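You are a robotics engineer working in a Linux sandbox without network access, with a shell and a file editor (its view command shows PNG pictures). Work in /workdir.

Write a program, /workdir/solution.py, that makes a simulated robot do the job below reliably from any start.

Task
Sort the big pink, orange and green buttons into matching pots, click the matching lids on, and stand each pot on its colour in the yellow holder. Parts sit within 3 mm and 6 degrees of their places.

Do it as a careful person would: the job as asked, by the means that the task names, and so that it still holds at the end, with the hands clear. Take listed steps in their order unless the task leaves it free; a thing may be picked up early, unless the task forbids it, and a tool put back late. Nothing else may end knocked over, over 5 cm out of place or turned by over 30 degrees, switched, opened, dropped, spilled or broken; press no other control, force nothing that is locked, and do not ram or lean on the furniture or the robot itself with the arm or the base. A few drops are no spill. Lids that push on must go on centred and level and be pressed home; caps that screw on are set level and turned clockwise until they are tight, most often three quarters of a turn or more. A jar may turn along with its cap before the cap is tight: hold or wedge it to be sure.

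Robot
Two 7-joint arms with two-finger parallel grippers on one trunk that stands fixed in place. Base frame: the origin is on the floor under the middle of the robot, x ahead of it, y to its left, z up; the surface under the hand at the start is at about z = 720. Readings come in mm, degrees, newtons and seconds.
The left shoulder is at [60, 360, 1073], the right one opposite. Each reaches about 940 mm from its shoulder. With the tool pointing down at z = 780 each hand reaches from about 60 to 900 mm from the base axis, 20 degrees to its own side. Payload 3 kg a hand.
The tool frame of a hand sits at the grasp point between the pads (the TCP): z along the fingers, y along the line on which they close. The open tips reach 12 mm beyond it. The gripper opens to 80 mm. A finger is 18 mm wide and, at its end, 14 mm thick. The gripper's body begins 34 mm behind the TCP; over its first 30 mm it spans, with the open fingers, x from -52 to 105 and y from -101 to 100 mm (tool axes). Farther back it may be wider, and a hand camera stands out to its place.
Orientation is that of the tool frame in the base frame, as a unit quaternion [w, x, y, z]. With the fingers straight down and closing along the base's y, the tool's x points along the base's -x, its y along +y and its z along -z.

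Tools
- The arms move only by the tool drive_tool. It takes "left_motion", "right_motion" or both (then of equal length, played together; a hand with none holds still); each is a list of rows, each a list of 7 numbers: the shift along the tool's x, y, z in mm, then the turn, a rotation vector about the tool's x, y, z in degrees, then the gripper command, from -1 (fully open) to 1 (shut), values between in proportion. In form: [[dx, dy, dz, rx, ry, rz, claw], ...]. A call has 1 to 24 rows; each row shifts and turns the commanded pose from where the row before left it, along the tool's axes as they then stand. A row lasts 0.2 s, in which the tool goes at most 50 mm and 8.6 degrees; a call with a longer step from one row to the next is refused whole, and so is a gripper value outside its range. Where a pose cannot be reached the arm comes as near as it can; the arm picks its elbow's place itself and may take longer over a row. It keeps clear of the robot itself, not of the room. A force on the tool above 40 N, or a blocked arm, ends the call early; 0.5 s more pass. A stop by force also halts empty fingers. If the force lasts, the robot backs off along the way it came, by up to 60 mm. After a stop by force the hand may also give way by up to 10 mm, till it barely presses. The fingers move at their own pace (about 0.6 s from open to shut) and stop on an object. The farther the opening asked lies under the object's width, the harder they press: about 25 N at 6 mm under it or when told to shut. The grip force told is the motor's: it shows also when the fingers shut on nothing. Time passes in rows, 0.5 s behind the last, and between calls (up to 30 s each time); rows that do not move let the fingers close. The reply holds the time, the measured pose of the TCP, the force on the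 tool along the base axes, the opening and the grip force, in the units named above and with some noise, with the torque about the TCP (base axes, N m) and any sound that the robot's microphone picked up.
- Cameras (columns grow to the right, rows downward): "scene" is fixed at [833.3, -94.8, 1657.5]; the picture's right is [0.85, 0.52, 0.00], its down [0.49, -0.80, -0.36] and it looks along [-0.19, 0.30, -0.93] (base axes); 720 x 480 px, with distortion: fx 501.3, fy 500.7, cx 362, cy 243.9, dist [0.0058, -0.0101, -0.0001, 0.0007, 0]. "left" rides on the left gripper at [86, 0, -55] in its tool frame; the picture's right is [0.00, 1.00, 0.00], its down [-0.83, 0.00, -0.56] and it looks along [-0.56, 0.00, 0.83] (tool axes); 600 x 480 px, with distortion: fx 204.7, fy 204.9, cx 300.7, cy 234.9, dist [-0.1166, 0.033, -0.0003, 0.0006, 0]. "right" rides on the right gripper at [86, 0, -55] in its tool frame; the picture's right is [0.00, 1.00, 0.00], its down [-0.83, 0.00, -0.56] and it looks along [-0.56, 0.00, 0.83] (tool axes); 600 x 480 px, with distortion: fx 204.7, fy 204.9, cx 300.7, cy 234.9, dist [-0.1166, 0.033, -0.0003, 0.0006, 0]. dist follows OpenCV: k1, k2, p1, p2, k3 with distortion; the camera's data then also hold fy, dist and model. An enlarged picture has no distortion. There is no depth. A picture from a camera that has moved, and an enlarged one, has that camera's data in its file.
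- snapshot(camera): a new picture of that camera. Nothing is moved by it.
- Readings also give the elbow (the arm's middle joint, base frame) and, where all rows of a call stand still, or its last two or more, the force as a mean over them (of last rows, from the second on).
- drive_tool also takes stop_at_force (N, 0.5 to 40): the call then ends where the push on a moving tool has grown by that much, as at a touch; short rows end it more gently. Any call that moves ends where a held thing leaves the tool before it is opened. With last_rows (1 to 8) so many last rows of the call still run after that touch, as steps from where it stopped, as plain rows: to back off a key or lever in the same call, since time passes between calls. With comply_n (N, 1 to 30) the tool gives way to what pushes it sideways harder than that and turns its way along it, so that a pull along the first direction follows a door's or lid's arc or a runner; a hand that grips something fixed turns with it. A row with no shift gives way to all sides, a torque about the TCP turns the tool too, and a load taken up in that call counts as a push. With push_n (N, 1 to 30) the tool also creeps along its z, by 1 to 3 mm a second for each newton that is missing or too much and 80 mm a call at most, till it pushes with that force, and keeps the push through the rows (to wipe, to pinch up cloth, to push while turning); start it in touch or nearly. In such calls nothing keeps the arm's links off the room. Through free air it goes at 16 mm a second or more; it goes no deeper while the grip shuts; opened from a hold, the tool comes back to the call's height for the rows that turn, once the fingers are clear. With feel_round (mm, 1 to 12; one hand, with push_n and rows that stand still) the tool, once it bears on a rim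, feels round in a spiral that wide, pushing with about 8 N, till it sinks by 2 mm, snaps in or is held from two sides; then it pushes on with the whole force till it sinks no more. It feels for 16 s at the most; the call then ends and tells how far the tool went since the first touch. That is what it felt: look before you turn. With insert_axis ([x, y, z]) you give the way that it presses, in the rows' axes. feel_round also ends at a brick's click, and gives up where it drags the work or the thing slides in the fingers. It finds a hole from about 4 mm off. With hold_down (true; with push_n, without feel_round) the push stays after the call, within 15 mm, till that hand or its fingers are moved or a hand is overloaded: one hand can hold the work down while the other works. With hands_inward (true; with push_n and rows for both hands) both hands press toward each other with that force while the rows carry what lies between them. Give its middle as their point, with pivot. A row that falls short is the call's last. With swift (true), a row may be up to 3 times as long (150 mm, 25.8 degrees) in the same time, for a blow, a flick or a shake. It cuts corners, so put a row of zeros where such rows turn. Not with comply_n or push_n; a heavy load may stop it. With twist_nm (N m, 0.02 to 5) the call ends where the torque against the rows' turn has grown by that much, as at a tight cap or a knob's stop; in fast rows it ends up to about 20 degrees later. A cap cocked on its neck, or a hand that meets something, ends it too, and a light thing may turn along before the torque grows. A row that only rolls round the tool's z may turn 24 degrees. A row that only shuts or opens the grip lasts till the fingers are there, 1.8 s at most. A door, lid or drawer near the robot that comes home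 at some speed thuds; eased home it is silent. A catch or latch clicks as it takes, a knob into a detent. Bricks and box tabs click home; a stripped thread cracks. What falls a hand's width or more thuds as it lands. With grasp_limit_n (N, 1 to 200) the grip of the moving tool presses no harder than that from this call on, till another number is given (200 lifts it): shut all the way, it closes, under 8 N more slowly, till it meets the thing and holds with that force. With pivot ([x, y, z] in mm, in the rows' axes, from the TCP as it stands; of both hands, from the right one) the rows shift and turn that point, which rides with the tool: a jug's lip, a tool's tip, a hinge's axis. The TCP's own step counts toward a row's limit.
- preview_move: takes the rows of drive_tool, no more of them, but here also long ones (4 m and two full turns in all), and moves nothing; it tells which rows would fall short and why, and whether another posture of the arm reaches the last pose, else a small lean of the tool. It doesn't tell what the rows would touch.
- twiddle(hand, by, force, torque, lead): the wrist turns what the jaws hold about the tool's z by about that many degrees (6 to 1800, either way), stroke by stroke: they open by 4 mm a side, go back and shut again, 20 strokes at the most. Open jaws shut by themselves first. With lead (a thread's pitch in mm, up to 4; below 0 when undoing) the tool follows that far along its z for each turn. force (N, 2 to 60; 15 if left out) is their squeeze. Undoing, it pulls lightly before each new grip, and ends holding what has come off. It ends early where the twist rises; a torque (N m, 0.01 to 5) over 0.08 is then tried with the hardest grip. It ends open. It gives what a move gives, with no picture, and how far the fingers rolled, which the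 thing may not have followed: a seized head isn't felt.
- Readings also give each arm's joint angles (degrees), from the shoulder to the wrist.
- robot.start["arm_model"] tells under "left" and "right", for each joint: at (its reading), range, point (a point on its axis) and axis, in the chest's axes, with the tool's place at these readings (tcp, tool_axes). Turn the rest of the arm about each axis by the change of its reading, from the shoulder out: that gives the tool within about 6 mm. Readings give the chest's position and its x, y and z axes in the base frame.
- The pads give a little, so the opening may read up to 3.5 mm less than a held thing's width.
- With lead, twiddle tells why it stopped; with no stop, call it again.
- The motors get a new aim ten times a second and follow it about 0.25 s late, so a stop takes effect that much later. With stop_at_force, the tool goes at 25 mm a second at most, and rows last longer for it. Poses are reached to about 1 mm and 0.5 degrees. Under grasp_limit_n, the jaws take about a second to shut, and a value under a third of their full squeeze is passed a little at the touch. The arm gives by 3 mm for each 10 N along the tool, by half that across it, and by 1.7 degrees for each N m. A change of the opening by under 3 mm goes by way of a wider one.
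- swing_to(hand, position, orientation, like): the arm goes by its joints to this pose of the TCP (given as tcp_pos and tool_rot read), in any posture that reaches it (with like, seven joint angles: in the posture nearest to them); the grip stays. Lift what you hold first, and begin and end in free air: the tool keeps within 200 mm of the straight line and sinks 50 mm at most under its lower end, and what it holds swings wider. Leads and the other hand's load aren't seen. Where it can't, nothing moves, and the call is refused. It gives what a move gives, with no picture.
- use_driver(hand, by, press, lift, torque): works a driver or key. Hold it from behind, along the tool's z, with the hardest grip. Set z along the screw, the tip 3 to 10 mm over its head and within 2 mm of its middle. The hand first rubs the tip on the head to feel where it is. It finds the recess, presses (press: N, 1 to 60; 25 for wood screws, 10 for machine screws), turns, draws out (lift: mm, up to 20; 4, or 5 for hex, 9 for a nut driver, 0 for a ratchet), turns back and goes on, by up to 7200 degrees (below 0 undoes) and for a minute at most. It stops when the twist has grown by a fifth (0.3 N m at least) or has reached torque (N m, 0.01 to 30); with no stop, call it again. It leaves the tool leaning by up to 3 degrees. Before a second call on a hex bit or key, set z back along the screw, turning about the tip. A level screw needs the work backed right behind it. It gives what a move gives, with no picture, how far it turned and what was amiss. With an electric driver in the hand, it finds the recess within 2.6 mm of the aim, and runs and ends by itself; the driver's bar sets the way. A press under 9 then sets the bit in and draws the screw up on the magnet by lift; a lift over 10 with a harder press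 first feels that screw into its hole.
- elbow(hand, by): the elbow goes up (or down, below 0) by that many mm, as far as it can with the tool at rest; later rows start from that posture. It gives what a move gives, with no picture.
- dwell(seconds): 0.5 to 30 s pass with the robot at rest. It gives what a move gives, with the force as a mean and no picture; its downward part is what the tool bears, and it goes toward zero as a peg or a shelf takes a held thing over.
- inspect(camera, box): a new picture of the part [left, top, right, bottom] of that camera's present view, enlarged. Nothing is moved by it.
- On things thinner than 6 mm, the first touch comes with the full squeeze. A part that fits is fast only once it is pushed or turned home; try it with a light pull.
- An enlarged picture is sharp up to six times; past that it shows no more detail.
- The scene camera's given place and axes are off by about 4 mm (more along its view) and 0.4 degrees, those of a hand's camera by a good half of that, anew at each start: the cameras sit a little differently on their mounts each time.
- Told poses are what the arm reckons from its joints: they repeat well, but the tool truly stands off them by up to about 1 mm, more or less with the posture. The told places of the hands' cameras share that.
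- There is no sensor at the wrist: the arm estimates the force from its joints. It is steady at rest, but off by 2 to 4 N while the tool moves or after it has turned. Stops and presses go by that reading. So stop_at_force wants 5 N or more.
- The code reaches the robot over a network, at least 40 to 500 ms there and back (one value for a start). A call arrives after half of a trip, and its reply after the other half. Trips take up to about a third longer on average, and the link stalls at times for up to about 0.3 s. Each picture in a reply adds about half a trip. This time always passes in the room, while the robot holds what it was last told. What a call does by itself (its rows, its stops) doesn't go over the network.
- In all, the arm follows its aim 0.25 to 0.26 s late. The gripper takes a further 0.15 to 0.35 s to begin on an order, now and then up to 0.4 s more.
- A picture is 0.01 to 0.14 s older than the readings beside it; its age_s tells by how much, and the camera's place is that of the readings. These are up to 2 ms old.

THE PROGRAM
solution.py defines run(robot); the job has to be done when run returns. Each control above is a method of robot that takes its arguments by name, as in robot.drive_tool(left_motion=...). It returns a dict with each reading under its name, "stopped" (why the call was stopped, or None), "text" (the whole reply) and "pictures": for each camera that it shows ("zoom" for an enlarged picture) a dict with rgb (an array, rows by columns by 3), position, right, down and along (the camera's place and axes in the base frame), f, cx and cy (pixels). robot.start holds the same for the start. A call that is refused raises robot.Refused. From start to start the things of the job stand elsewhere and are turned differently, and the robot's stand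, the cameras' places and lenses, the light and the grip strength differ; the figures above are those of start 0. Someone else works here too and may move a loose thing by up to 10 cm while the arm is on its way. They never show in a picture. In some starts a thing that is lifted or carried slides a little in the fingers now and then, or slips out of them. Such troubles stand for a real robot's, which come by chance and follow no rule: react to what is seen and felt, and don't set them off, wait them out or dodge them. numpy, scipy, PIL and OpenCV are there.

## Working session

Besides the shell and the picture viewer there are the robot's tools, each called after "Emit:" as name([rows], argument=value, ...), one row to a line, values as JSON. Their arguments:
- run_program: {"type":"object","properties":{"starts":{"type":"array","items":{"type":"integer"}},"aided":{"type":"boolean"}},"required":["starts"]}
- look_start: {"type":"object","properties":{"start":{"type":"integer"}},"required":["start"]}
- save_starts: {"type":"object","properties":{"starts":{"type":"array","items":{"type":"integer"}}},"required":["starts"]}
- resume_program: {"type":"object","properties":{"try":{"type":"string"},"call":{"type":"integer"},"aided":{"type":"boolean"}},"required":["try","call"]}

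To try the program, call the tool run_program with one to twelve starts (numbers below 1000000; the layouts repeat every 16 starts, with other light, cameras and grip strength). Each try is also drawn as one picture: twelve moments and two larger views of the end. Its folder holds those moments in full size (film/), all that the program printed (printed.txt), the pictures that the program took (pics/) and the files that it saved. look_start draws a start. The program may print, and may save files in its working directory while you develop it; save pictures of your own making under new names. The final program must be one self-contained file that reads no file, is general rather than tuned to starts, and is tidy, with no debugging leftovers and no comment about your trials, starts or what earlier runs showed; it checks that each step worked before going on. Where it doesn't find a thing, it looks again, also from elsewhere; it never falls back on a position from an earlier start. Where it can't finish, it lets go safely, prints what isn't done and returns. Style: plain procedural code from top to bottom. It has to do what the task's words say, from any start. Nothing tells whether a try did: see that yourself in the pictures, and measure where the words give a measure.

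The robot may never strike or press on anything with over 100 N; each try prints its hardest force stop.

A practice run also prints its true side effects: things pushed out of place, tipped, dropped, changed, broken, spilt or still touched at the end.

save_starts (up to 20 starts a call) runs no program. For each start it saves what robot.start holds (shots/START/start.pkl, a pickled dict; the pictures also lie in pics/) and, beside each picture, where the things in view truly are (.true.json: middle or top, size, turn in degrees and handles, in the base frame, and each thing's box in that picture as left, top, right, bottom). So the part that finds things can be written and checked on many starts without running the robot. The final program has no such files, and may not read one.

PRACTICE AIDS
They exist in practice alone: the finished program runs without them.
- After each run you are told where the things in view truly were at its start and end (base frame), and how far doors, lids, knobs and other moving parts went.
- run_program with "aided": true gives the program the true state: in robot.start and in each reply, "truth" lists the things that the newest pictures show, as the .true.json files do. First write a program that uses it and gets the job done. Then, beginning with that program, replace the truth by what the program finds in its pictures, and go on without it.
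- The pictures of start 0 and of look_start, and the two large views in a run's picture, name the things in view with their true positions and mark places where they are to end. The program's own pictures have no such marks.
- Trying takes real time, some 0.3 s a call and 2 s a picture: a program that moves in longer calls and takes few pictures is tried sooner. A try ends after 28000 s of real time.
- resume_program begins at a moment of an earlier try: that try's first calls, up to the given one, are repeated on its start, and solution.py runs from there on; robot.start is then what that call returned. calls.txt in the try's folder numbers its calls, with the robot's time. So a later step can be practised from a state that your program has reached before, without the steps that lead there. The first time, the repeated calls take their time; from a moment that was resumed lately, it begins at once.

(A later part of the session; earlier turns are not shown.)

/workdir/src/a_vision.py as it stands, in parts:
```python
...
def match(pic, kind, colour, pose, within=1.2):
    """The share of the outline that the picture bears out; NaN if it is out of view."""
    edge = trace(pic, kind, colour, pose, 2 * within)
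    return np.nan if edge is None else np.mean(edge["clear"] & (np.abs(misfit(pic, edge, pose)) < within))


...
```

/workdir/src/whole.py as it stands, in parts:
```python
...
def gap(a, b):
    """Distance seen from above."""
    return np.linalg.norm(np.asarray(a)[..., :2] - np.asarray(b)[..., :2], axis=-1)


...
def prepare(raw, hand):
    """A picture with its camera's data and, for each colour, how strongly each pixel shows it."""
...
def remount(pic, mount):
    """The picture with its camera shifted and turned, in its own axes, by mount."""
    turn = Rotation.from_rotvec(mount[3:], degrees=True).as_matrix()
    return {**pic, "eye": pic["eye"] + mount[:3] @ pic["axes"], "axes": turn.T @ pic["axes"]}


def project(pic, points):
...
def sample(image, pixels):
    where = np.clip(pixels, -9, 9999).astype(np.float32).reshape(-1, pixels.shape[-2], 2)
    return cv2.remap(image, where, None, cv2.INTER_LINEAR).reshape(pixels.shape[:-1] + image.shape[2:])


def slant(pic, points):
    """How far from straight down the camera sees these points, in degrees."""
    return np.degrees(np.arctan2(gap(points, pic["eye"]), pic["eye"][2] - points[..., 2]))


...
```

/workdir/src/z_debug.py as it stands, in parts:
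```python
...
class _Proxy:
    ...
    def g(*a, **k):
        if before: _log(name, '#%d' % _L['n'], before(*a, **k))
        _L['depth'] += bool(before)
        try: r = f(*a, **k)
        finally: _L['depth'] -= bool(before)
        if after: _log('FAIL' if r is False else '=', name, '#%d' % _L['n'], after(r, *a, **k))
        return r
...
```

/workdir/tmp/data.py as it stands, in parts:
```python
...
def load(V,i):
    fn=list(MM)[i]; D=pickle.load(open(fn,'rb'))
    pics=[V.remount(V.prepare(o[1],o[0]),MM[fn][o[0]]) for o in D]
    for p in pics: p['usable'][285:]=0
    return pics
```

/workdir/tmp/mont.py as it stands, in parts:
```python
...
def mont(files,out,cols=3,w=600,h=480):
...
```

```bash
cd /workdir && cat > tmp/seg.sh <<'E'
# seg.sh dir from to
awk -v a=$2 -v b=$3 '{n=-1; if (match($0,/#[0-9]+/)) n=substr($0,RSTART+1,RLENGTH-1)+0; else if (match($0,/^ *\. [0-9]+ /)) {split($0,p," "); n=p[2]+0}; if (n>=a && n<=b) print}' $1/log.txt | sed -E "s/mounts \{[^}]*\}//; s/\{'stop_at_force': ([0-9]+)\}/S\1/; s/the force on the tool changed by as much as was asked.*/force/" | cut -c1-${W:-250}
E
W=420 sh tmp/seg.sh runs/009_start2 103 116; echo; W=420 sh tmp/seg.sh runs/009_start4 150 163; echo;  W=300 sh tmp/seg.sh runs/009_start7 27 36; grep -n 'above 40\|over 40' runs/009_start2/log.txt | cut -c1-400
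```

```text
   . 103 163.9 right 14  [500.5, -420.5, 920.4] F [-0.3, 0.4, -0.6] w 37.2 0.2 J [ -5  -3  -3 148   0  35  -8]
   . 104 166.5 left 10  [784.7, 286.1, 787.0] F [-2.0, -0.4, 0.1] w 36.7 0.0 J [ 3 49  3 94 -5 22  3]
   = locate #105 pink button [786.9 287.3 719.4   0.    0. ] 1.00 err [ 0.9  0.3 -0.9] tilt 0
   . 106 167.8 left 2  [786.9, 287.1, 782.4] F [-1.0, -0.3, 1.4] w 36.7 0.1 J [ 3 50  3 93 -5 22  3]
   . 107 171.3 left 15 S7 [786.9, 286.8, 734.9] F [1.4, 0.0, 0.0] w 36.7 0.0 J [ 3 56  2 90 -5 19  3]
   . 108 172.5 left 1  [786.8, 286.8, 734.8] F [1.2, 0.1, 0.4] w 26.5 32.9 J [ 3 56  2 90 -5 19  3]
   = pick #108 
   . 109 174.0 left 5  [786.6, 286.9, 787.5] F [1.0, -0.7, -3.2] w 26.5 32.7 J [ 3 49  3 94 -5 23  3]
   . 110 178.1 left 17  [733.8, -100.4, 786.5] F [-0.2, 0.1, -1.0] w 26.5 32.8 J [38 67 -4 58 -7 42 37]
   = carry #110 
   FAIL check_grip #111 foot [ 4.   0.  14.9] pose [ 733.8 -100.4  771.1   -0.1    0. ] 0.30 err [ 0.8 -0.4 -1.2] tilt 0
   . 112 182.2 left 17  [787.2, 287.4, 787.2] F [-0.6, -1.7, -1.7] w 26.5 33.6 J [ 3 49  3 93 -4 23  2]
   = carry #112 
   . 113 186.0 left 16 S6 [787.5, 287.3, 734.8] F [0.1, 3.1, 2.5] w 26.5 33.2 J [ 4 56  2 90 -4 19  3]
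   . 114 187.0 left 1  [787.0, 287.7, 734.8] F [1.1, 3.5, 0.9] w 37.6 0.2 J [ 4 56  2 90 -4 19  2] stopped in row 1 (left hand): the force on the tool passed its limit at 40 N (the readings are from after the stop); the commanded pose is now the measured one
   . 115 188.6 left 5  [787.5, 287.8, 788.6] F [0.1, 1.5, -0.1] w 37.6 0.1 J [ 3 49  2 94 -4 23  2]
   = set_down #115 
 FAIL transfer #115 
 survey #115 t=188.6
   . 116 190.1 left 4  [787.1, 287.6, 818.3] F [0.1, 0.7, -1.2] w 37.6 0.1 J [ 3 45  3 95 -4 25  2]

     . 150 278.9 left 6  [725.3, -84.5, 818.5] F [2.9, -2.6, -3.6] w 37.0 0.1 J [  20   76   37   40  -37   71 -171]
   = put_in_pot #151 [('ton', [0, 0, 8], 0), ('ton', [5, -1, 15], 0), ('pot', [1, 0, 15], 0)]
 = transfer #151 
 transfer #151 t=278.9 orange button [683.6 400.6 719.3   0.    0. ] -> orange pot [ 774.  -117.1  720.4    0.     0. ]
   = plan #151 left direct=True merit 11.8 room [50.  19.3] take [ 683.6  400.6  735.9 -188.3  -29. ] put [ 774.  -117.1  769.5 -213.8  -29. ]
   . 152 283.3 left 12  [651.5, 322.0, 787.3] F [0.3, -2.0, -3.6] w 37.0 0.1 J [ -15   39    9  112 -115   -4  -82]
   = locate #153 orange button [683.8 400.6 719.3   0.    0. ] 0.90 err [ 0.8 -0.4 -0.9] tilt 0
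   . 154 285.5 left 4  [684.2, 400.8, 782.3] F [-1.6, -3.7, -4.6] w 37.0 0.1 J [ -10   45   -6  102 -110  -15  -87]
   . 155 289.1 left 14 S7 [684.0, 401.4, 735.7] F [0.5, 0.4, 2.3] w 37.0 0.0 J [ -23   51    9  100 -116   -6  -89]
   . 156 290.5 left 1  [684.0, 401.4, 735.6] F [-0.1, 1.6, 1.9] w 26.4 44.1 J [ -23   51    9  100 -116   -6  -89]
   = pick #156 
   . 157 292.3 left 5  [683.9, 400.5, 787.5] F [0.5, 0.9, 2.0] w 26.4 43.7 J [  -9   44   -7  103 -109  -16  -87]
   . 158 295.9 left 24  [730.4, 85.6, 788.0] F [3.2, 1.8, 1.0] w 26.4 43.6 J [  26   67  -11   52 -164  -33   -9]
   FAIL carry #158 
   . 159 299.6 left 14  [683.8, 400.2, 786.9] F [2.0, 2.7, -0.7] w 26.4 44.2 J [ -14   46    4   94 -151  -14  -47]
   = carry #159 
   . 160 303.6 left 16 S6 [684.4, 400.6, 737.0] F [-1.0, -1.1, 2.9] w 26.1 43.8 J [ -17   52    6   93 -141  -10  -60]
   . 161 305.0 left 1  [684.2, 400.3, 735.5] F [-0.1, -0.4, 1.6] w 37.0 0.1 J [ -18   52    6   93 -141  -10  -60]
   . 162 306.8 left 5  [683.8, 399.8, 788.5] F [-2.2, 0.7, 1.0] w 37.0 0.1 J [ -13   45    1   96 -139  -15  -58]
   = set_down #162 
 FAIL transfer #162 
 survey #162 t=306.8
   . 163 308.4 left 4  [683.6, 400.4, 818.7] F [-2.4, -1.2, 0.6] w 37.0 0.1 J [ -10   42   -3   97 -139  -18  -56]

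 = survey #27 button:9 lid:3 pot:3 closed:0 stood:0 hole:3  tilted set()
 transfer #27 t=24.6 pink button [649.1 -77.3 719.9   0.    0. ] -> pink pot [750.5 -11.6 720.2   0.    0. ]
   = plan #27 right direct=True merit 19.3 room [14.2 50. ] take [649.1 -77.3 733.6 151.6   0. ] put [750.5 -11.6 766.4 152.8   0. ]
   . 28 41.5 left 24  [511.1, 405.6, 918.8] F [1.5, -0.1, -0.4] w 60.0 0.0 J [-14  -1   9 146   0  35 -13]
   . 29 42.6 left 2  [500.1, 419.8, 920.0] F [1.6, -1.2, 1.2] w 60.0 0.0 J [-15  -3   8 148   1  35  -8]
   . 30 45.2 right 10  [649.2, -76.7, 788.3] F [1.7, -4.4, -0.2] w 37.0 0.0 J [   3   45   25  101  -27   40 -110]
   = locate #31 pink button [648.3 -77.6 719.9   0.    0. ] 0.98 err [-0.7  0.4 -0.3] tilt 0
   . 32 46.6 right 2  [648.4, -77.7, 783.5] F [1.5, -1.9, 0.6] w 37.0 0.0 J [   3   46   24  101  -28   39 -109]
   . 33 50.2 right 15 S7 [648.4, -77.5, 733.8] F [-1.9, -0.2, 1.3] w 37.0 0.0 J [   5   52   22   98  -30   36 -108]
   . 34 51.5 right 1  [648.4, -77.5, 733.8] F [-1.9, -0.2, 1.5] w 0.0 33.4 J [   5   52   22   98  -30   36 -108]
   FAIL pick #34 
   . 35 52.9 right 1  [648.4, -77.5, 733.8] F [-1.8, 0.1, 1.4] w 37.0 0.1 J [   5   52   22   98  -30   36 -108]
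   . 36 54.6 right 5  [648.4, -77.1, 788.1] F [-1.0, -0.5, 1.6] w 37.0 0.0 J [   3   45   25  101  -28   40 -109]
 FAIL transfer #36 
 survey #36 t=54.6
```

```bash
cd /workdir && grep -h '= put_in_pot' runs/009_start7/log.txt runs/009_start2/log.txt runs/009_start6/log.txt| cut -c1-200; W=300 sh tmp/seg.sh runs/009_start7 246 253
```

```text
   = put_in_pot #81 [('ton', [3, -4, 8], 0), ('pot', [0, -1, 15], 0)]
   = put_in_pot #95 [('ton', [-1, -3, 8], 0), ('pot', [0, -1, 15], 0)]
   = put_in_pot #109 [('ton', [-2, -2, 15], 0), ('ton', [-2, -3, 8], 0), ('pot', [0, -1, 15], 0)]
   = put_in_pot #123 [('ton', [-2, -2, 15], 0), ('ton', [-2, -2, 23], 0), ('ton', [-2, -3, 8], 0), ('pot', [0, -1, 15], 0)]
   = put_in_pot #140 [('ton', [1, -3, 8], 0), ('pot', [-2, -1, 15], 0)]
   = put_in_pot #155 [('ton', [1, -3, 8], 0), ('ton', [0, 1, 15], 0), ('pot', [-2, -1, 15], 0)]
   = put_in_pot #171 [('ton', [-1, -2, 8], 0), ('pot', [0, -2, 15], 0)]
   = put_in_pot #200 [('ton', [-1, -1, 8], 0), ('ton', [-2, 2, 15], 0), ('pot', [-1, -1, 15], 0)]
   = put_in_pot #228 [('ton', [-1, 1, 23], 0), ('ton', [-1, -1, 8], 0), ('ton', [-2, 2, 15], 0), ('pot', [-1, -1, 15], 0)]
   = put_in_pot #44 [('ton', [0, -1, 8], 0), ('pot', [1, 0, 15], 0)]
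   = put_in_pot #59 [('ton', [0, 0, 7], 0), ('pot', [1, 0, 14], 0)]
   = put_in_pot #76 [('ton', [8, -1, 25], 64), ('ton', [-2, -1, 8], 0), ('pot', [0, 0, 15], 0)]
   = put_in_pot #102 [('ton', [2, -1, 8], 0), ('pot', [1, 0, 15], 0)]
   = put_in_pot #159 [('ton', [2, 1, 15], 0), ('ton', [-1, -1, 8], 0), ('ton', [4, 1, 23], 0), ('pot', [0, 0, 15], 0)]
   = put_in_pot #176 [('ton', [5, -1, 14], 0), ('ton', [0, 1, 7], 0), ('pot', [1, 1, 14], 0)]
   = put_in_pot #205 [('ton', [5, -1, 14], 0), ('ton', [0, 1, 7], 0), ('ton', [-2, 1, 22], 0), ('pot', [1, 1, 14], 0)]
   = put_in_pot #220 [('ton', [2, 1, 8], 0), ('ton', [0, 0, 15], 0), ('pot', [1, 1, 15], 0)]
   = put_in_pot #248 [('ton', [2, 0, 8], 0), ('ton', [-1, 0, 15], 0), ('ton', [2, -5, 23], 0), ('pot', [1, 0, 15], 0)]
   = put_in_pot #43 [('ton', [0, 1, 8], 0), ('pot', [0, -1, 15], 0)]
   = put_in_pot #58 [('ton', [-1, 1, 8], 180), ('pot', [0, -1, 15], 0)]
   = put_in_pot #74 [('ton', [2, 4, 15], 0), ('ton', [0, 2, 8], 0), ('pot', [0, 0, 15], 0)]
   = put_in_pot #89 [('ton', [-1, 1, 8], 180), ('ton', [3, -5, 15], 0), ('pot', [0, -1, 15], 0)]
   = put_in_pot #103 [('ton', [1, 2, 15], 0), ('ton', [-4, 1, 23], 0), ('ton', [0, 1, 8], 0), ('pot', [0, -1, 15], 0)]
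   = put_in_pot #118 [('ton', [-1, 1, 8], 180), ('ton', [2, -5, 15], 0), ('ton', [-2, 0, 23], 0), ('pot', [0, -1, 15], 0)]
   = put_in_pot #134 [('ton', [2, 4, 8], 0), ('pot', [2, 0, 15], 0)]
   = put_in_pot #150 [('ton', [-3, 1, 15], 0), ('ton', [0, 4, 8], 0), ('pot', [1, -1, 15], 0)]
   = put_in_pot #168 [('ton', [-3, 0, 15], 0), ('ton', [2, -3, 23], 0), ('ton', [0, 3, 8], 0), ('pot', [1, -2, 15], 0)]
     . 246 405.1 right 4  [826.4, -205.1, 786.8] F [2.3, 0.1, 1.3] w 59.6 0.1 J [14 67 -4 55  4 59 46]
     . 247 406.2 right 2  [826.2, -220.8, 797.2] F [1.7, 1.2, 1.7] w 59.6 0.2 J [12 64 -4 57  4 58 45]
     = locate #248 orange closed [ 826.5 -203.5  720.2    0.     0. ] 1.00 err [0.5 1.5 0.7] tilt 0
   = click_on #248 [('ton', [-1, 2, 23], 0), ('ton', [-1, -1, 8], 0), ('ton', [-2, 3, 15], 0), ('pot', [-1, -1, 15], 0), ('lid', [-1, -1, 29], 0)]
 = transfer #248 
 transfer #248 t=406.2 green lid [637.4  -5.5 720.    0.    0. ] -> green pot [797.4 -93.8 720.4   0.    0. ]
   = plan #248 right direct=True merit 18.2 room [19.  19.8] take [637.4  -5.5 734.2 -46.5   0. ] put [797.4 -93.8 758.6 -40.1   0. ]
   . 249 409.2 right 9  [637.7, -5.6, 787.4] F [1.6, 2.4, 1.4] w 59.6 0.0 J [36 45 -4 96  5 40 75]
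   = locate #250 green lid [638.2  -5.2 720.    0.    0. ] 0.85 err [1.2 0.8 0. ] tilt 0
   . 251 410.6 right 2  [638.3, -4.6, 782.3] F [2.0, 1.9, 2.3] w 59.6 0.0 J [36 46 -4 95  5 39 75]
   . 252 414.3 right 15 S7 [639.2, -4.6, 739.8] F [-2.7, -0.1, -0.2] w 59.6 0.3 J [35 51 -4 93  5 36 75] stopped in row 15 (right hand): force
   FAIL pick #252 
   . 253 415.9 right 5  [638.3, -5.3, 787.9] F [0.2, -1.1, -1.8] w 59.6 0.1 J [36 45 -5 96  5 40 75]
 FAIL transfer #253 
 survey #253 t=415.9
```

```bash
cd /workdir && W=300 sh tmp/seg.sh runs/009_start7 123 140; echo; W=300 sh tmp/seg.sh runs/009_start2 59 76 | tail -n +3; echo;  W=300 sh tmp/seg.sh runs/009_start6 43 58 | tail -n +3; ls runs/009_start7/pics | head -80 | tr '\n' ' '
```

```text
   = put_in_pot #123 [('ton', [-2, -2, 15], 0), ('ton', [-2, -2, 23], 0), ('ton', [-2, -3, 8], 0), ('pot', [0, -1, 15], 0)]
 = transfer #123 
 transfer #123 t=182.3 pink button [802.9 338.5 720.3   0.    0. ] -> pink pot [749.7 -11.5 720.    0.    0. ]
   = plan #123 left direct=True merit 18.8 room [29.2 50. ] take [802.9 338.5 734.   -1.7   0. ] put [749.7 -11.5 766.2  -4.3   0. ]
   . 124 186.0 right 13  [498.0, -419.9, 917.7] F [0.1, -0.4, -0.7] w 37.5 0.0 J [ 12  -3 -20 148  -2  34  -6]
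   . 125 189.4 left 10  [803.6, 339.4, 787.9] F [1.3, -0.6, 0.2] w 37.0 0.0 J [-10  58  16  73 -18  51   9]
   = locate #126 pink button [803.5 338.6 720.3   0.    0. ] 0.93 err [0.5 1.6 0.1] tilt 0
   . 127 190.9 left 2  [804.8, 339.7, 783.3] F [0.7, -0.6, -0.3] w 37.0 0.2 J [-10  59  16  73 -18  51   9]
   . 128 191.9 left 2  [802.9, 338.4, 782.2] F [1.5, -0.9, 0.9] w 37.0 0.1 J [-10  59  16  73 -18  51   9]
   . 129 193.0 left 2  [804.4, 338.7, 783.3] F [0.4, -1.6, 1.2] w 37.0 0.1 J [-10  59  16  72 -18  51   8]
   . 130 196.6 left 15 S7 [804.0, 338.8, 734.8] F [0.8, 1.1, 0.0] w 37.0 0.1 J [ -9  64  15  70 -18  48   9]
   . 131 197.9 left 1  [804.0, 338.7, 734.8] F [1.5, 1.3, -0.2] w 26.5 42.5 J [ -9  64  15  70 -18  48   9]
   = pick #131 
   . 132 199.6 left 5  [803.7, 339.1, 788.0] F [1.9, 1.2, -0.5] w 26.5 42.6 J [-10  58  16  73 -17  51   8]
   . 133 203.3 left 15  [750.1, -11.5, 788.0] F [-0.4, 0.4, -0.7] w 26.5 42.7 J [ 19  68  17  54 -19  60  31]
   = carry #133 
   = check_grip #134 foot [-11.9  -0.5  22.4] pose [762.1 -12.9 765.6  -1.4 -11. ] 0.70 err [12.4 -1.8 -7.7] tilt 2
   = locate #134 pink pot [751.7 -11.5 720.    0.    0. ] 1.00 err [1.7 0.5 0.5] tilt 0
   . 135 205.6 left 3  [733.8, -4.0, 800.2] F [-0.7, 0.8, -0.7] w 26.5 43.3 J [ 20  76  19  36 -14  80  27]
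   put_in_pot #135 [744.2 -10.5 776.7  -4.3 -10.7]
     . 136 207.7 left 9 S7 [734.2, -4.9, 781.0] F [1.6, -0.3, -0.1] w 26.5 43.0 J [ 22  82  18  28 -14  82  26]
     . 137 209.8 left 1  [734.7, -5.1, 780.9] F [1.9, -0.7, 0.2] w 37.5 0.0 J [ 22  82  18  27 -14  82  26]
     . 138 211.1 left 3  [731.8, -4.0, 788.1] F [0.8, 0.0, 0.3] w 37.5 0.0 J [ 18  76  24  38 -19  78  28]
     . 139 212.3 left 3  [773.8, -6.5, 818.3] F [2.0, 1.2, 1.2] w 37.5 0.1 J [ 19  75  22  36 -22  71  28]
   = put_in_pot #140 [('ton', [1, -3, 8], 0), ('pot', [-2, -1, 15], 0)]
 = transfer #140 
 transfer #140 t=212.3 pink button [677.1 336.  720.2   0.    0. ] -> pink pot [751.7 -11.5 720.    0.    0. ]
   = plan #140 left direct=True merit 18.4 room [21.2 50. ] take [677.1 336.  733.9  -2.2   0. ] put [751.7 -11.5 766.2  -4.2   0. ]

 transfer #59 t=83.2 pink button [880.  196.  719.8   0.    0. ] -> pink pot [ 734.  -100.   720.2    0.     0. ]
   = plan #59 left direct=True merit 13.1 room [17.7 50. ] take [ 880.   196.   736.  -185.3  -22. ] put [ 734.  -100.   768.9 -184.3  -22. ]
   . 60 86.8 right 12  [500.6, -420.1, 921.0] F [0.9, -1.0, -0.3] w 37.2 0.1 J [ -3  -3  -5 147   0  35  -8]
   . 61 92.1 left 24  [836.6, 147.5, 797.5] F [-0.6, -1.0, -1.1] w 37.1 0.1 J [   1   63   22   69  -45   38 -130]
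   . 62 93.3 left 3  [864.4, 124.3, 787.0] F [0.1, 0.2, 0.3] w 37.1 0.1 J [   1   73   27   56  -44   38 -148]
   = locate #63 pink button [880.2 196.4 719.8   0.    0. ] 0.83 err [ 0.2 -0.6 -0.4] tilt 0
   . 64 94.8 left 3  [880.8, 197.3, 782.9] F [-1.4, -0.6, 1.6] w 37.1 0.1 J [  -5   73   28   57  -43   36 -154]
   . 65 95.7 left 2  [880.7, 195.6, 782.7] F [-1.6, 1.0, 1.0] w 37.1 0.1 J [  -4   73   28   57  -43   36 -154]
   . 66 99.1 left 14 S7 [880.0, 196.1, 736.0] F [1.4, 1.3, -0.5] w 37.1 0.1 J [  -3   80   26   51  -43   35 -155]
   . 67 100.2 left 1  [879.8, 196.1, 736.0] F [1.9, 1.5, -0.6] w 26.4 33.0 J [  -3   80   27   51  -43   35 -156]
   = pick #67 
   . 68 101.8 left 5  [879.9, 195.7, 787.9] F [3.1, -0.8, -0.9] w 26.4 33.6 J [  -5   72   28   58  -43   36 -155]
   . 69 105.2 left 14  [733.0, -28.5, 786.7] F [2.2, -1.5, -1.6] w 26.4 33.1 J [  13   59   22   79  -53   32 -120]
   = carry #69 
   = check_grip #70 foot [-9.9 -0.1 18. ] pose [730.7 -28.2 766.3  -1.2   4.7] 0.90 err [-3.  -0.2 -5. ] tilt 1
   = locate #70 pink pot [ 734.7 -100.   720.2    0.     0. ] 0.97 err [-0.3  0.   0.7] tilt 0
   . 71 107.0 left 5  [733.9, -100.4, 796.7] F [1.0, 0.1, -1.4] w 26.4 33.2 J [  22   64   20   68  -54   35 -116]
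   put_in_pot #71 [ 735.4 -100.1  773.2 -184.3  -26.8]
     . 72 109.1 left 8 S7 [734.7, -100.1, 772.1] F [0.1, -1.1, 2.4] w 26.4 33.1 J [  22   68   19   65  -55   34 -115]
     . 73 110.6 left 1  [734.6, -100.2, 772.2] F [0.0, -1.0, 2.4] w 37.4 0.0 J [  22   68   19   65  -55   34 -115]
     . 74 111.8 left 3  [733.9, -100.5, 787.2] F [-0.8, -0.9, 0.0] w 37.4 0.1 J [  22   65   20   67  -54   35 -115]
     . 75 113.3 left 5  [689.4, -96.6, 817.7] F [0.9, -0.1, 1.6] w 37.4 0.1 J [  18   67   34   58  -35   64 -136]
   = put_in_pot #76 [('ton', [8, -1, 25], 64), ('ton', [-2, -1, 8], 0), ('pot', [0, 0, 15], 0)]
 = transfer #76 
 transfer #76 t=113.3 green button [686.7 201.6 723.5   0.    0. ] -> green pot [ 813.6 -152.8  720.1    0.     0. ]
   = plan #76 left direct=False merit 18.9 room [13.2 23.6] take [686.7 201.6 737.2 -92.2   0. ] put [702.  -42.  733.7 -92.1   0. ]

 transfer #43 t=65.5 pink button [ 670.  -133.6  719.9    0.     0. ] -> pink pot [746.8 -74.1 720.4   0.    0. ]
   = plan #43 right direct=True merit 20.0 room [25.2 46.8] take [ 670.  -133.6  733.6    2.4    0. ] put [746.8 -74.1 766.6   4.6   0. ]
   . 44 69.5 left 14  [499.8, 420.3, 919.6] F [3.6, -1.8, 1.2] w 37.5 0.0 J [ -2  -3  -6 148   0  35  -8]
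   . 45 72.3 right 10  [670.2, -132.9, 787.4] F [0.6, 0.3, -1.1] w 37.0 0.1 J [  8  42  12 102 -14  37  27]
   = locate #46 pink button [ 670.4 -133.3  719.9    0.     0. ] 0.93 err [-0.6  0.7 -0.3] tilt 0
   . 47 73.7 right 2  [670.7, -133.2, 782.2] F [1.6, 1.0, 0.3] w 37.0 0.1 J [  9  43  12 102 -14  36  27]
   . 48 77.4 right 15 S7 [670.8, -133.2, 733.2] F [-2.5, -0.3, 0.7] w 37.0 0.1 J [  9  49  12 100 -16  33  28]
   . 49 78.7 right 1  [670.7, -133.2, 733.2] F [-2.9, -0.2, 1.0] w 26.5 26.4 J [  9  49  12 100 -16  33  28]
   = pick #49 
   . 50 80.4 right 5  [670.4, -133.1, 787.3] F [-1.6, -0.3, -0.5] w 26.5 25.4 J [  8  42  13 102 -15  37  28]
   . 51 82.1 right 5  [747.2, -73.5, 786.9] F [-2.4, -0.8, -1.9] w 26.5 26.0 J [ 13  58  13  73 -14  51  25]
   = carry #51 
   = check_grip #52 foot [-8.7 -0.8 19.7] pose [756.  -73.5 767.2  -3.6  -7.2] 0.72 err [ 8.5  0.7 -7.1] tilt 0
   = locate #52 pink pot [746.8 -73.8 720.4   0.    0. ] 1.00 err [-0.2  1.2  0.9] tilt 0
   . 53 83.5 right 2  [740.7, -73.4, 796.9] F [-1.5, -1.6, -0.7] w 26.5 26.1 J [ 13  60  14  66 -12  62  23]
   put_in_pot #53 [740.5 -73.6 773.5   4.6  -6.9]
     . 54 85.8 right 8 S7 [741.3, -73.5, 772.7] F [-1.8, 1.0, 0.0] w 26.5 26.0 J [ 14  63  14  65 -12  60  23]
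     . 55 87.2 right 1  [741.3, -73.2, 773.1] F [-0.5, 0.1, -1.3] w 37.5 0.1 J [ 14  63  14  64 -12  61  23]
     . 56 88.5 right 3  [741.3, -73.2, 786.7] F [-0.4, 1.5, -1.1] w 37.5 0.1 J [ 13  61  14  65 -12  62  23]
     . 57 89.7 right 3  [785.8, -69.6, 817.7] F [-1.1, -0.7, -0.2] w 37.5 0.1 J [ 15  64  13  56 -13  62  22]
   = put_in_pot #58 [('ton', [-1, 1, 8], 180), ('pot', [0, -1, 15], 0)]
 = transfer #58 
 transfer #58 t=89.7 green button [ 784.  -135.8  719.9    0.     0. ] -> green pot [710.2   3.5 720.2   0.    0. ]
   = plan #58 right direct=True merit 19.6 room [16.8 50. ] take [ 784.  -135.8  733.6  -12.8    0. ] put [710.2   3.5 766.4 -12.8   0. ]
000_left.json 000_left.png 000_right.json 000_right.png 000_scene.json 000_scene.png 002_left.json 002_left.png 003_right.json 003_right.png 005_left.json 005_left.png 006_right.json 006_right.png 009_left.json 009_left.png 010_right.json 010_right.png 012_left.json 012_left.png 013_right.json 013_right.png 016_left.json 016_left.png 017_right.json 017_right.png 019_left.json 019_left.png 020_right.json 020_right.png 023_left.json 023_left.png 024_right.json 024_right.png 026_left.json 026_left.png 027_right.json 027_right.png 029_left.json 029_left.png 030_right.json 030_right.png 036_zoom.json 036_zoom.png 047_left.json 047_left.png 048_right.json 048_right.png 050_left.json 050_left.png 051_right.json 051_right.png 053_left.json 053_left.png 054_right.json 054_right.png 057_left.json 057_left.png 058_right.json 058_right.png 060_left.json 060_left.png 061_right.json 061_right.png 064_left.json 064_left.png 065_right.json 065_right.png 067_left.json 067_left.png 068_right.json 068_right.png 071_left.json 071_left.png 072_right.json 072_right.png 074_left.json 074_left.png 075_right.json 075_right.png 
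```

```bash
cd /workdir && head -c 1500 runs/009_start7/calls.txt; echo; sed -n '132,137p' runs/009_start7/calls.txt | cut -c1-250; ls runs/009_start7/pics | grep zoom.png | tr '\n' ' '; cat tmp/viz.py; cat tmp/mont.py; cat runs/009_start7/pics/036_zoom.json
```

```text
1 2.2 s drive_tool
2 2.4 s snapshot
3 2.6 s snapshot
4 4.6 s drive_tool
5 4.7 s snapshot
6 5.0 s snapshot
7 6.9 s drive_tool
8 7.1 s snapshot
9 7.4 s snapshot
10 10.9 s drive_tool
11 11.1 s snapshot
12 11.4 s snapshot
13 13.3 s drive_tool
14 13.5 s snapshot
15 13.7 s snapshot
16 15.7 s drive_tool
17 15.9 s snapshot
18 16.4 s snapshot
19 19.9 s drive_tool
20 20.1 s snapshot
21 20.3 s snapshot
22 22.2 s drive_tool
23 22.4 s snapshot
24 22.6 s snapshot
25 24.6 s drive_tool
26 24.8 s snapshot
27 25.1 s snapshot
28 41.5 s drive_tool
29 42.6 s drive_tool
30 45.2 s drive_tool
31 45.4 s inspect
32 46.6 s drive_tool
33 50.2 s drive_tool
34 51.5 s drive_tool
35 52.9 s drive_tool
36 54.6 s drive_tool
37 56.0 s drive_tool
38 61.3 s drive_tool
39 61.5 s snapshot
40 61.7 s snapshot
41 63.6 s drive_tool
42 63.8 s snapshot
43 64.0 s snapshot
44 65.8 s drive_tool
45 65.9 s snapshot
46 66.3 s snapshot
47 69.8 s drive_tool
48 70.0 s snapshot
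49 70.3 s snapshot
50 72.2 s drive_tool
51 72.3 s snapshot
52 72.6 s snapshot
53 75.1 s drive_tool
54 75.3 s snapshot
55 75.6 s snapshot
56 79.2 s drive_tool
57 79.3 s snapshot
58 79.6 s snapshot
59 81.4 s drive_tool
60 81.5 s snapshot
61 81.8 s snapshot
62 83.7 s drive_tool
63 83.9 s snapshot
64 84.2 s snapshot
65 95.7 s drive_tool
66 96.8 s drive_tool
67 100.0 s drive_tool
68 100.2 s inspect
69 101.4 s drive_tool
70 102.4 s drive_tool
71 106.1 s drive_tool
72 107.3 s drive_tool
73 109.0 s drive_tool
74 110.8 s drive_tool
75 111.0 s inspect
76 112.2 s driv
132 199.6 s drive_tool
133 203.3 s drive_tool
134 203.4 s inspect
135 205.6 s drive_tool
136 207.7 s drive_tool
137 209.8 s drive_tool
036_zoom.png 080_zoom.png 089_zoom.png 096_zoom.png 099_zoom.png 106_zoom.png 113_zoom.png 115_zoom.png 122_zoom.png 129_zoom.png 131_zoom.png 139_zoom.png 145_zoom.png 149_zoom.png 158_zoom.png 165_zoom.png 167_zoom.png 175_zoom.png 182_zoom.png 185_zoom.png 193_zoom.png 200_zoom.png 203_zoom.png 218_zoom.png 226_zoom.png 232_zoom.png 236_zoom.png 250_zoom.png 257_zoom.png 263_zoom.png 265_zoom.png 273_zoom.png 285_zoom.png 287_zoom.png 324_zoom.png 330_zoom.png 342_zoom.png 344_zoom.png 351_zoom.png 363_zoom.png 369_zoom.png 376_zoom.png 386_zoom.png 393_zoom.png 404_zoom.png 418_zoom.png 426_zoom.png import numpy as np, cv2
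def tile(V,pic,kind,colour,pose,size=200,field=False,within=1.2):
    pts,px,n=V.outline(pic,kind,pose)
    c=(px.max(0)+px.min(0))/2; h=(px.max(0)-px.min(0)).max()*0.7; s=size/2/h
    M=np.array([[s,0,size/2-c[0]*s],[0,s,size/2-c[1]*s]])
    im=np.clip(pic['rgb']*170,0,255).astype(np.uint8)[...,::-1] if not field else np.dstack([(np.clip(pic['holder' if kind=='hole' else colour],0,1)*200).astype(np.uint8)]*3)
    im=cv2.warpAffine(im,M,(size,size))
    e=V.trace(pic,kind,colour,pose,2*within)
    for q in px: cv2.circle(im,tuple(np.rint(M@[*q,1]).astype(int).tolist()),1,(255,255,0),-1)
    if e is not None:
        for q,cl in zip(e['found'],e['clear']): cv2.circle(im,tuple(np.rint(M@[*q,1]).astype(int).tolist()),1,(0,0,255) if cl else (255,0,0),-1)
    cv2.putText(im,'%.2f %d'%(V.match(pic,kind,colour,pose,within),V.slant(pic,pose[:3])),(2,12),0,0.45,(0,255,255),1)
    return im
import cv2,numpy as np,sys
def mont(files,out,cols=3,w=600,h=480):
    ims=[]
    for f in files:
        im=cv2.imread(f) if isinstance(f,str) else f
        s=min(w/im.shape[1],h/im.shape[0]); im=cv2.resize(im,None,fx=s,fy=s,interpolation=cv2.INTER_AREA)[:h,:w]
        o=np.zeros((h,w,3),np.uint8); o[:im.shape[0],:im.shape[1]]=im
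        if isinstance(f,str): cv2.putText(o,f.split('/')[-1][:-4],(4,16),0,0.5,(0,0,255),1)
        ims.append(o)
    while len(ims)%cols: ims.append(np.zeros((h,w,3),np.uint8))
    cv2.imwrite(out,np.vstack([np.hstack(ims[i:i+cols]) for i in range(0,len(ims),cols)]))
if __name__=='__main__':
    c=int(sys.argv[1]); w=int(sys.argv[2]); mont(sys.argv[3:],'/workdir/tmp/a.png',c,w,w*4//5)
{"position": [724.7, -117.1, 843.0], "right": [-0.4743, -0.8804, 0.0003], "down": [-0.7276, 0.3922, 0.5629], "along": [-0.4957, 0.2668, -0.8265], "f": 796.3, "cx": 303.0, "cy": 226.6, "age_s": 0.032}
```

```bash
cd /workdir && cat > tmp/zp.py <<'E'
import sys,glob,re
def zooms(d):
    calls=[int(l.split()[0]) for l in open(d+'/calls.txt') if 'inspect' in l]
    return dict(zip(calls,sorted(glob.glob(d+'/pics/*_zoom.png'),key=lambda f:int(re.findall(r'(\d+)_zoom',f)[0]))))
if __name__=='__main__':
    out=[]
    for a in sys.argv[1:]:
        if a.isdigit(): out.append(z[int(a)])
        else: z=zooms(a)
    print(' '.join(out))
E
python3 tmp/mont.py 3 440 $(python3 tmp/zp.py runs/009_start7 134 runs/009_start2 70 76 111 runs/009_start6 52 runs/008_start0 70)
```

```text
(no output)
```

View /workdir/tmp/a.png

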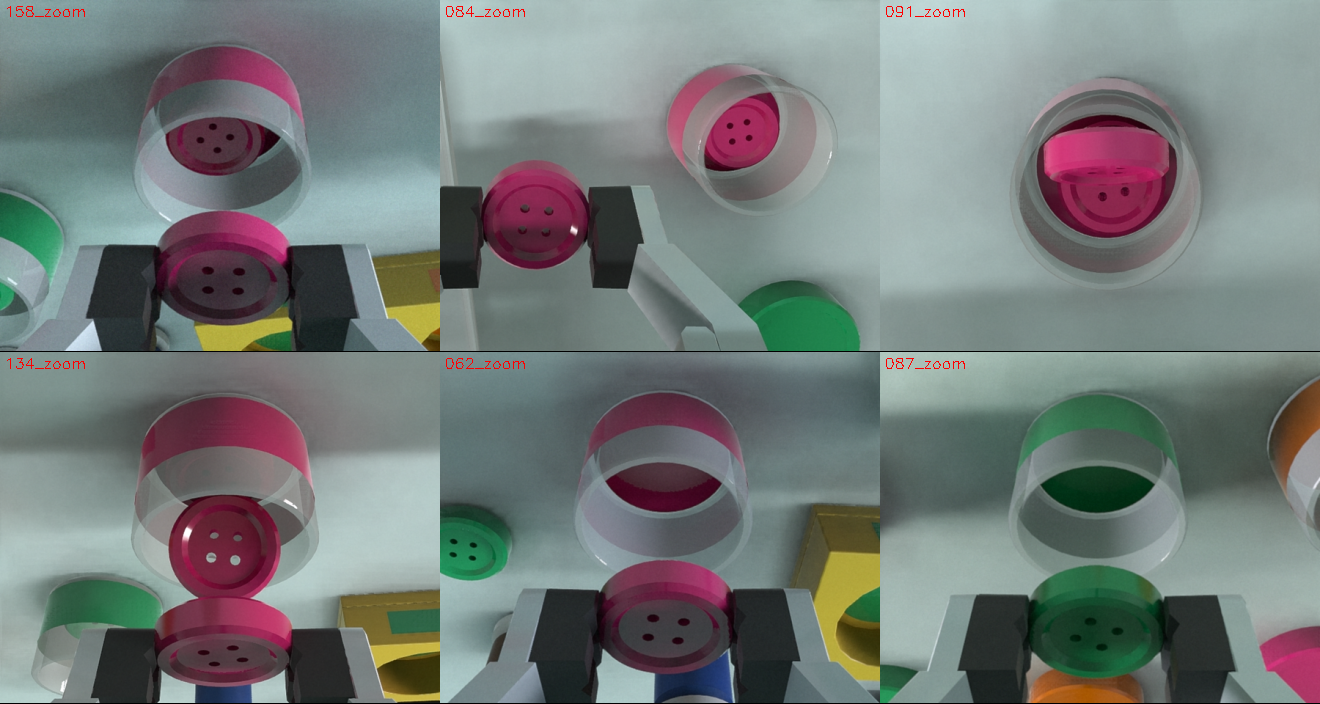

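```bash
cd /workdir && cat runs/00[89]_start*/log.txt | grep -o 'stopped in row.*' | sed -E 's/row [0-9]+ \((left|right) hand\)//' | sort | uniq -c; cat runs/00[89]_start*/log.txt | grep -o 'heard: [a-z ,]*' | sed 's/ stopped.*//' | sort | uniq -c; grep -c feel_round runs/00[89]_start*/log.txt | tr '\n' ' '
python3 - <<'E'
import pickle
s=pickle.load(open('shots/0/start.pkl','rb'))
m=s['arm_model']['left']
print(m.keys() if isinstance(m,dict) else '')
print([j['range'] for j in m['joints']])
E
python3 - <<'E'
import sys,re,glob,cv2,numpy as np
sys.path.insert(0,'/workdir/tmp')
from zp import zooms
from mont import mont
ims=[]
for d in sorted(glob.glob('/workdir/runs/00[89]_start*')):
    z=zooms(d)
    ns=[int(n) for n in re.findall(r'= put_in_pot #(\d+)',open(d+'/log.txt').read())]
    for n in (ns+ns)[:9]: ims.append(cv2.imread(z[n])[80:400,140:460])
mont(ims,'/workdir/tmp/a.png',9,150,150)
E
```

```text
     30 stopped in : the force on the tool changed by as much as was asked; the commanded pose now lies on the row's line, as far along as the tool got
      1 stopped in : the force on the tool passed its limit at 40 N (the readings are from after the stop); the commanded pose is now the measured one
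     24 heard: snap
runs/008_start0/log.txt:0 runs/009_start1/log.txt:0 runs/009_start2/log.txt:0 runs/009_start3/log.txt:0 runs/009_start4/log.txt:0 runs/009_start5/log.txt:0 runs/009_start6/log.txt:0 runs/009_start7/log.txt:0 runs/009_start8/log.txt:0 dict_keys(['at', 'range', 'point', 'axis', 'slides', 'tcp', 'tool_axes'])Traceback (most recent call last):
  File "<stdin>", line 5, in <module>
KeyError: 'joints'
```

View /workdir/tmp/a.png

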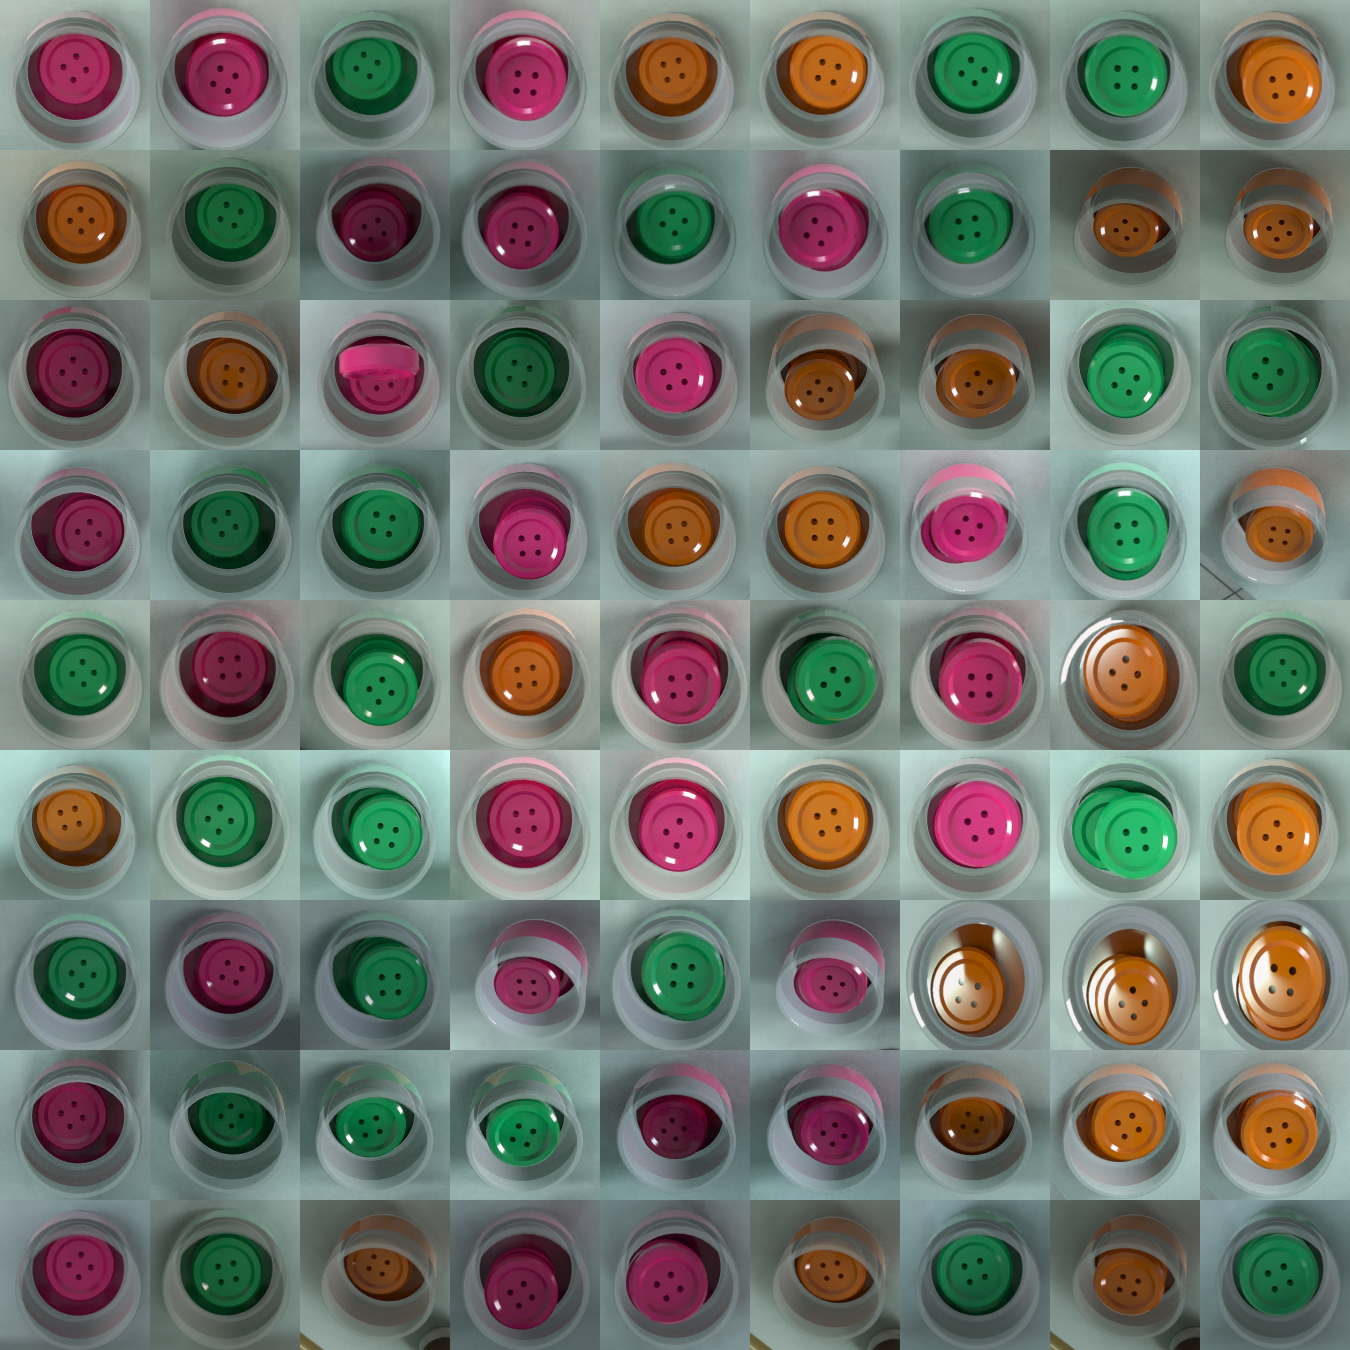

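```bash
cd /workdir && cat > tmp/t7.py <<'E'
import sys,re,glob,cv2,json,itertools,numpy as np,pickle
sys.path[:0]=['/workdir/tmp','/workdir/src']
import whole as V
from scipy import ndimage
from zp import zooms
np.set_printoptions(precision=2,suppress=True,linewidth=200)
print(pickle.load(open('shots/0/start.pkl','rb'))['arm_model']['left']['range'])
def loadpic(f,hand,mounts):
    raw=json.load(open(f[:-4]+'.json')); raw['rgb']=cv2.imread(f)[...,::-1]
    return V.remount(V.prepare(raw,hand),mounts[hand])
def top_button(pic,pot):
    grid=np.stack(np.meshgrid(*[np.arange(-20,20,0.2)]*2,indexing='ij'),-1)
    plane=np.dstack([grid,np.full(grid.shape[:2],18.0)])+pot[:3]
    light=np.log(V.sample(pic['rgb'],V.project(pic,plane)).max(2)+0.05)
    spots=cv2.GaussianBlur(np.min([cv2.morphologyEx(light,cv2.MORPH_BLACKHAT,k.astype(np.uint8)) for k in (np.ones((1,21)),np.ones((21,1)),np.eye(15),np.eye(15)[::-1])],axis=0),(0,0),3)
    peaks=np.argwhere((spots==ndimage.maximum_filter(spots,15))&(spots>0.04))
    peaks=sorted(peaks,key=lambda p:-spots[tuple(p)])[:10]
    pts=[]
    for p in peaks:
        w=np.maximum(spots-0.5*spots[tuple(p)],0)*(V.gap(grid,grid[tuple(p)])<2)
        pts.append((grid*w[...,None]).sum((0,1))/w.sum())
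    best=(9,0,0)
    for q in itertools.combinations(range(len(pts)),4):
        d=np.sort([np.linalg.norm(pts[a]-pts[b]) for a,b in itertools.combinations(q,2)])/np.sqrt([1,1,1,1,2,2])
        if 4.5<d.mean()<7 and d.std()<best[0]: best=(d.std(),d.mean(),min(spots[tuple(peaks[i])] for i in q))
    return best,len(pts)
if __name__=='__main__':
  R=[]
  for d in sorted(glob.glob('/workdir/runs/00[89]_start*')):
    z=zooms(d); log=open(d+'/log.txt').read()
    mounts=pickle.load(open(d+'/world27.pkl','rb'))['mounts']
    for m in re.finditer(r'= put_in_pot #(\d+) (.*)',log):
        n=int(m[1]); pre=log[:m.start()]
        pot=np.array(re.findall(r'= locate #\d+ \w+ pot \[([^]]*)\]',pre)[-1].split(),float); hand=re.findall(r'= plan #\d+ (\w+)',pre)[-1]
        pic=loadpic(z[n],hand,mounts); cnt=m[2].count('ton')
        (sd,side,weak),k=top_button(pic,pot)
        h=pic['eye'][2]-pot[2]; top=4+7.5*cnt-1
        R.append([cnt,sd,side*(h-top)/(h-18),weak,k,V.slant(pic,pot[:3]),h])
        if sd>0.12 or weak<0.1: print(d[-8:],n,np.array(R[-1]))
  R=np.array(R); G=R[R[:,1]<0.2]
  for c in (1,2,3): g=G[G[:,0]==c]; print(c,len(g),g[:,2].mean(),g[:,2].std(),g[:,2].min(),g[:,2].max())
  print(G.mean(0),G.min(0),G.max(0))
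E
python3 tmp/t7.py
```

```text
[[-164.0, 164.0], [-99.0, 99.0], [-164.0, 164.0], [6.0, 174.0], [-164.0, 164.0], [-33.0, 179.0], [-209.0, 119.0]]
9_start2 76 [  2.     9.     0.     0.    10.    14.94 156.22]
9_start6 134 [  1.     0.22   6.02   0.12  10.     2.84 152.13]
1 27 5.9949244929067325 0.024812315629016687 5.9324602282005205 6.042693405585274
2 26 5.9874279873604435 0.0293557065308407 5.924604400283312 6.04885546047099
3 25 5.991380228884829 0.02916011413773241 5.941966440297366 6.073903684388848
[  1.97   0.03   5.99   0.62   9.99  17.3  151.24] [  1.     0.01   5.92   0.36   9.     2.03 143.95] [  3.     0.1    6.07   0.88  10.    30.97 156.62]
```

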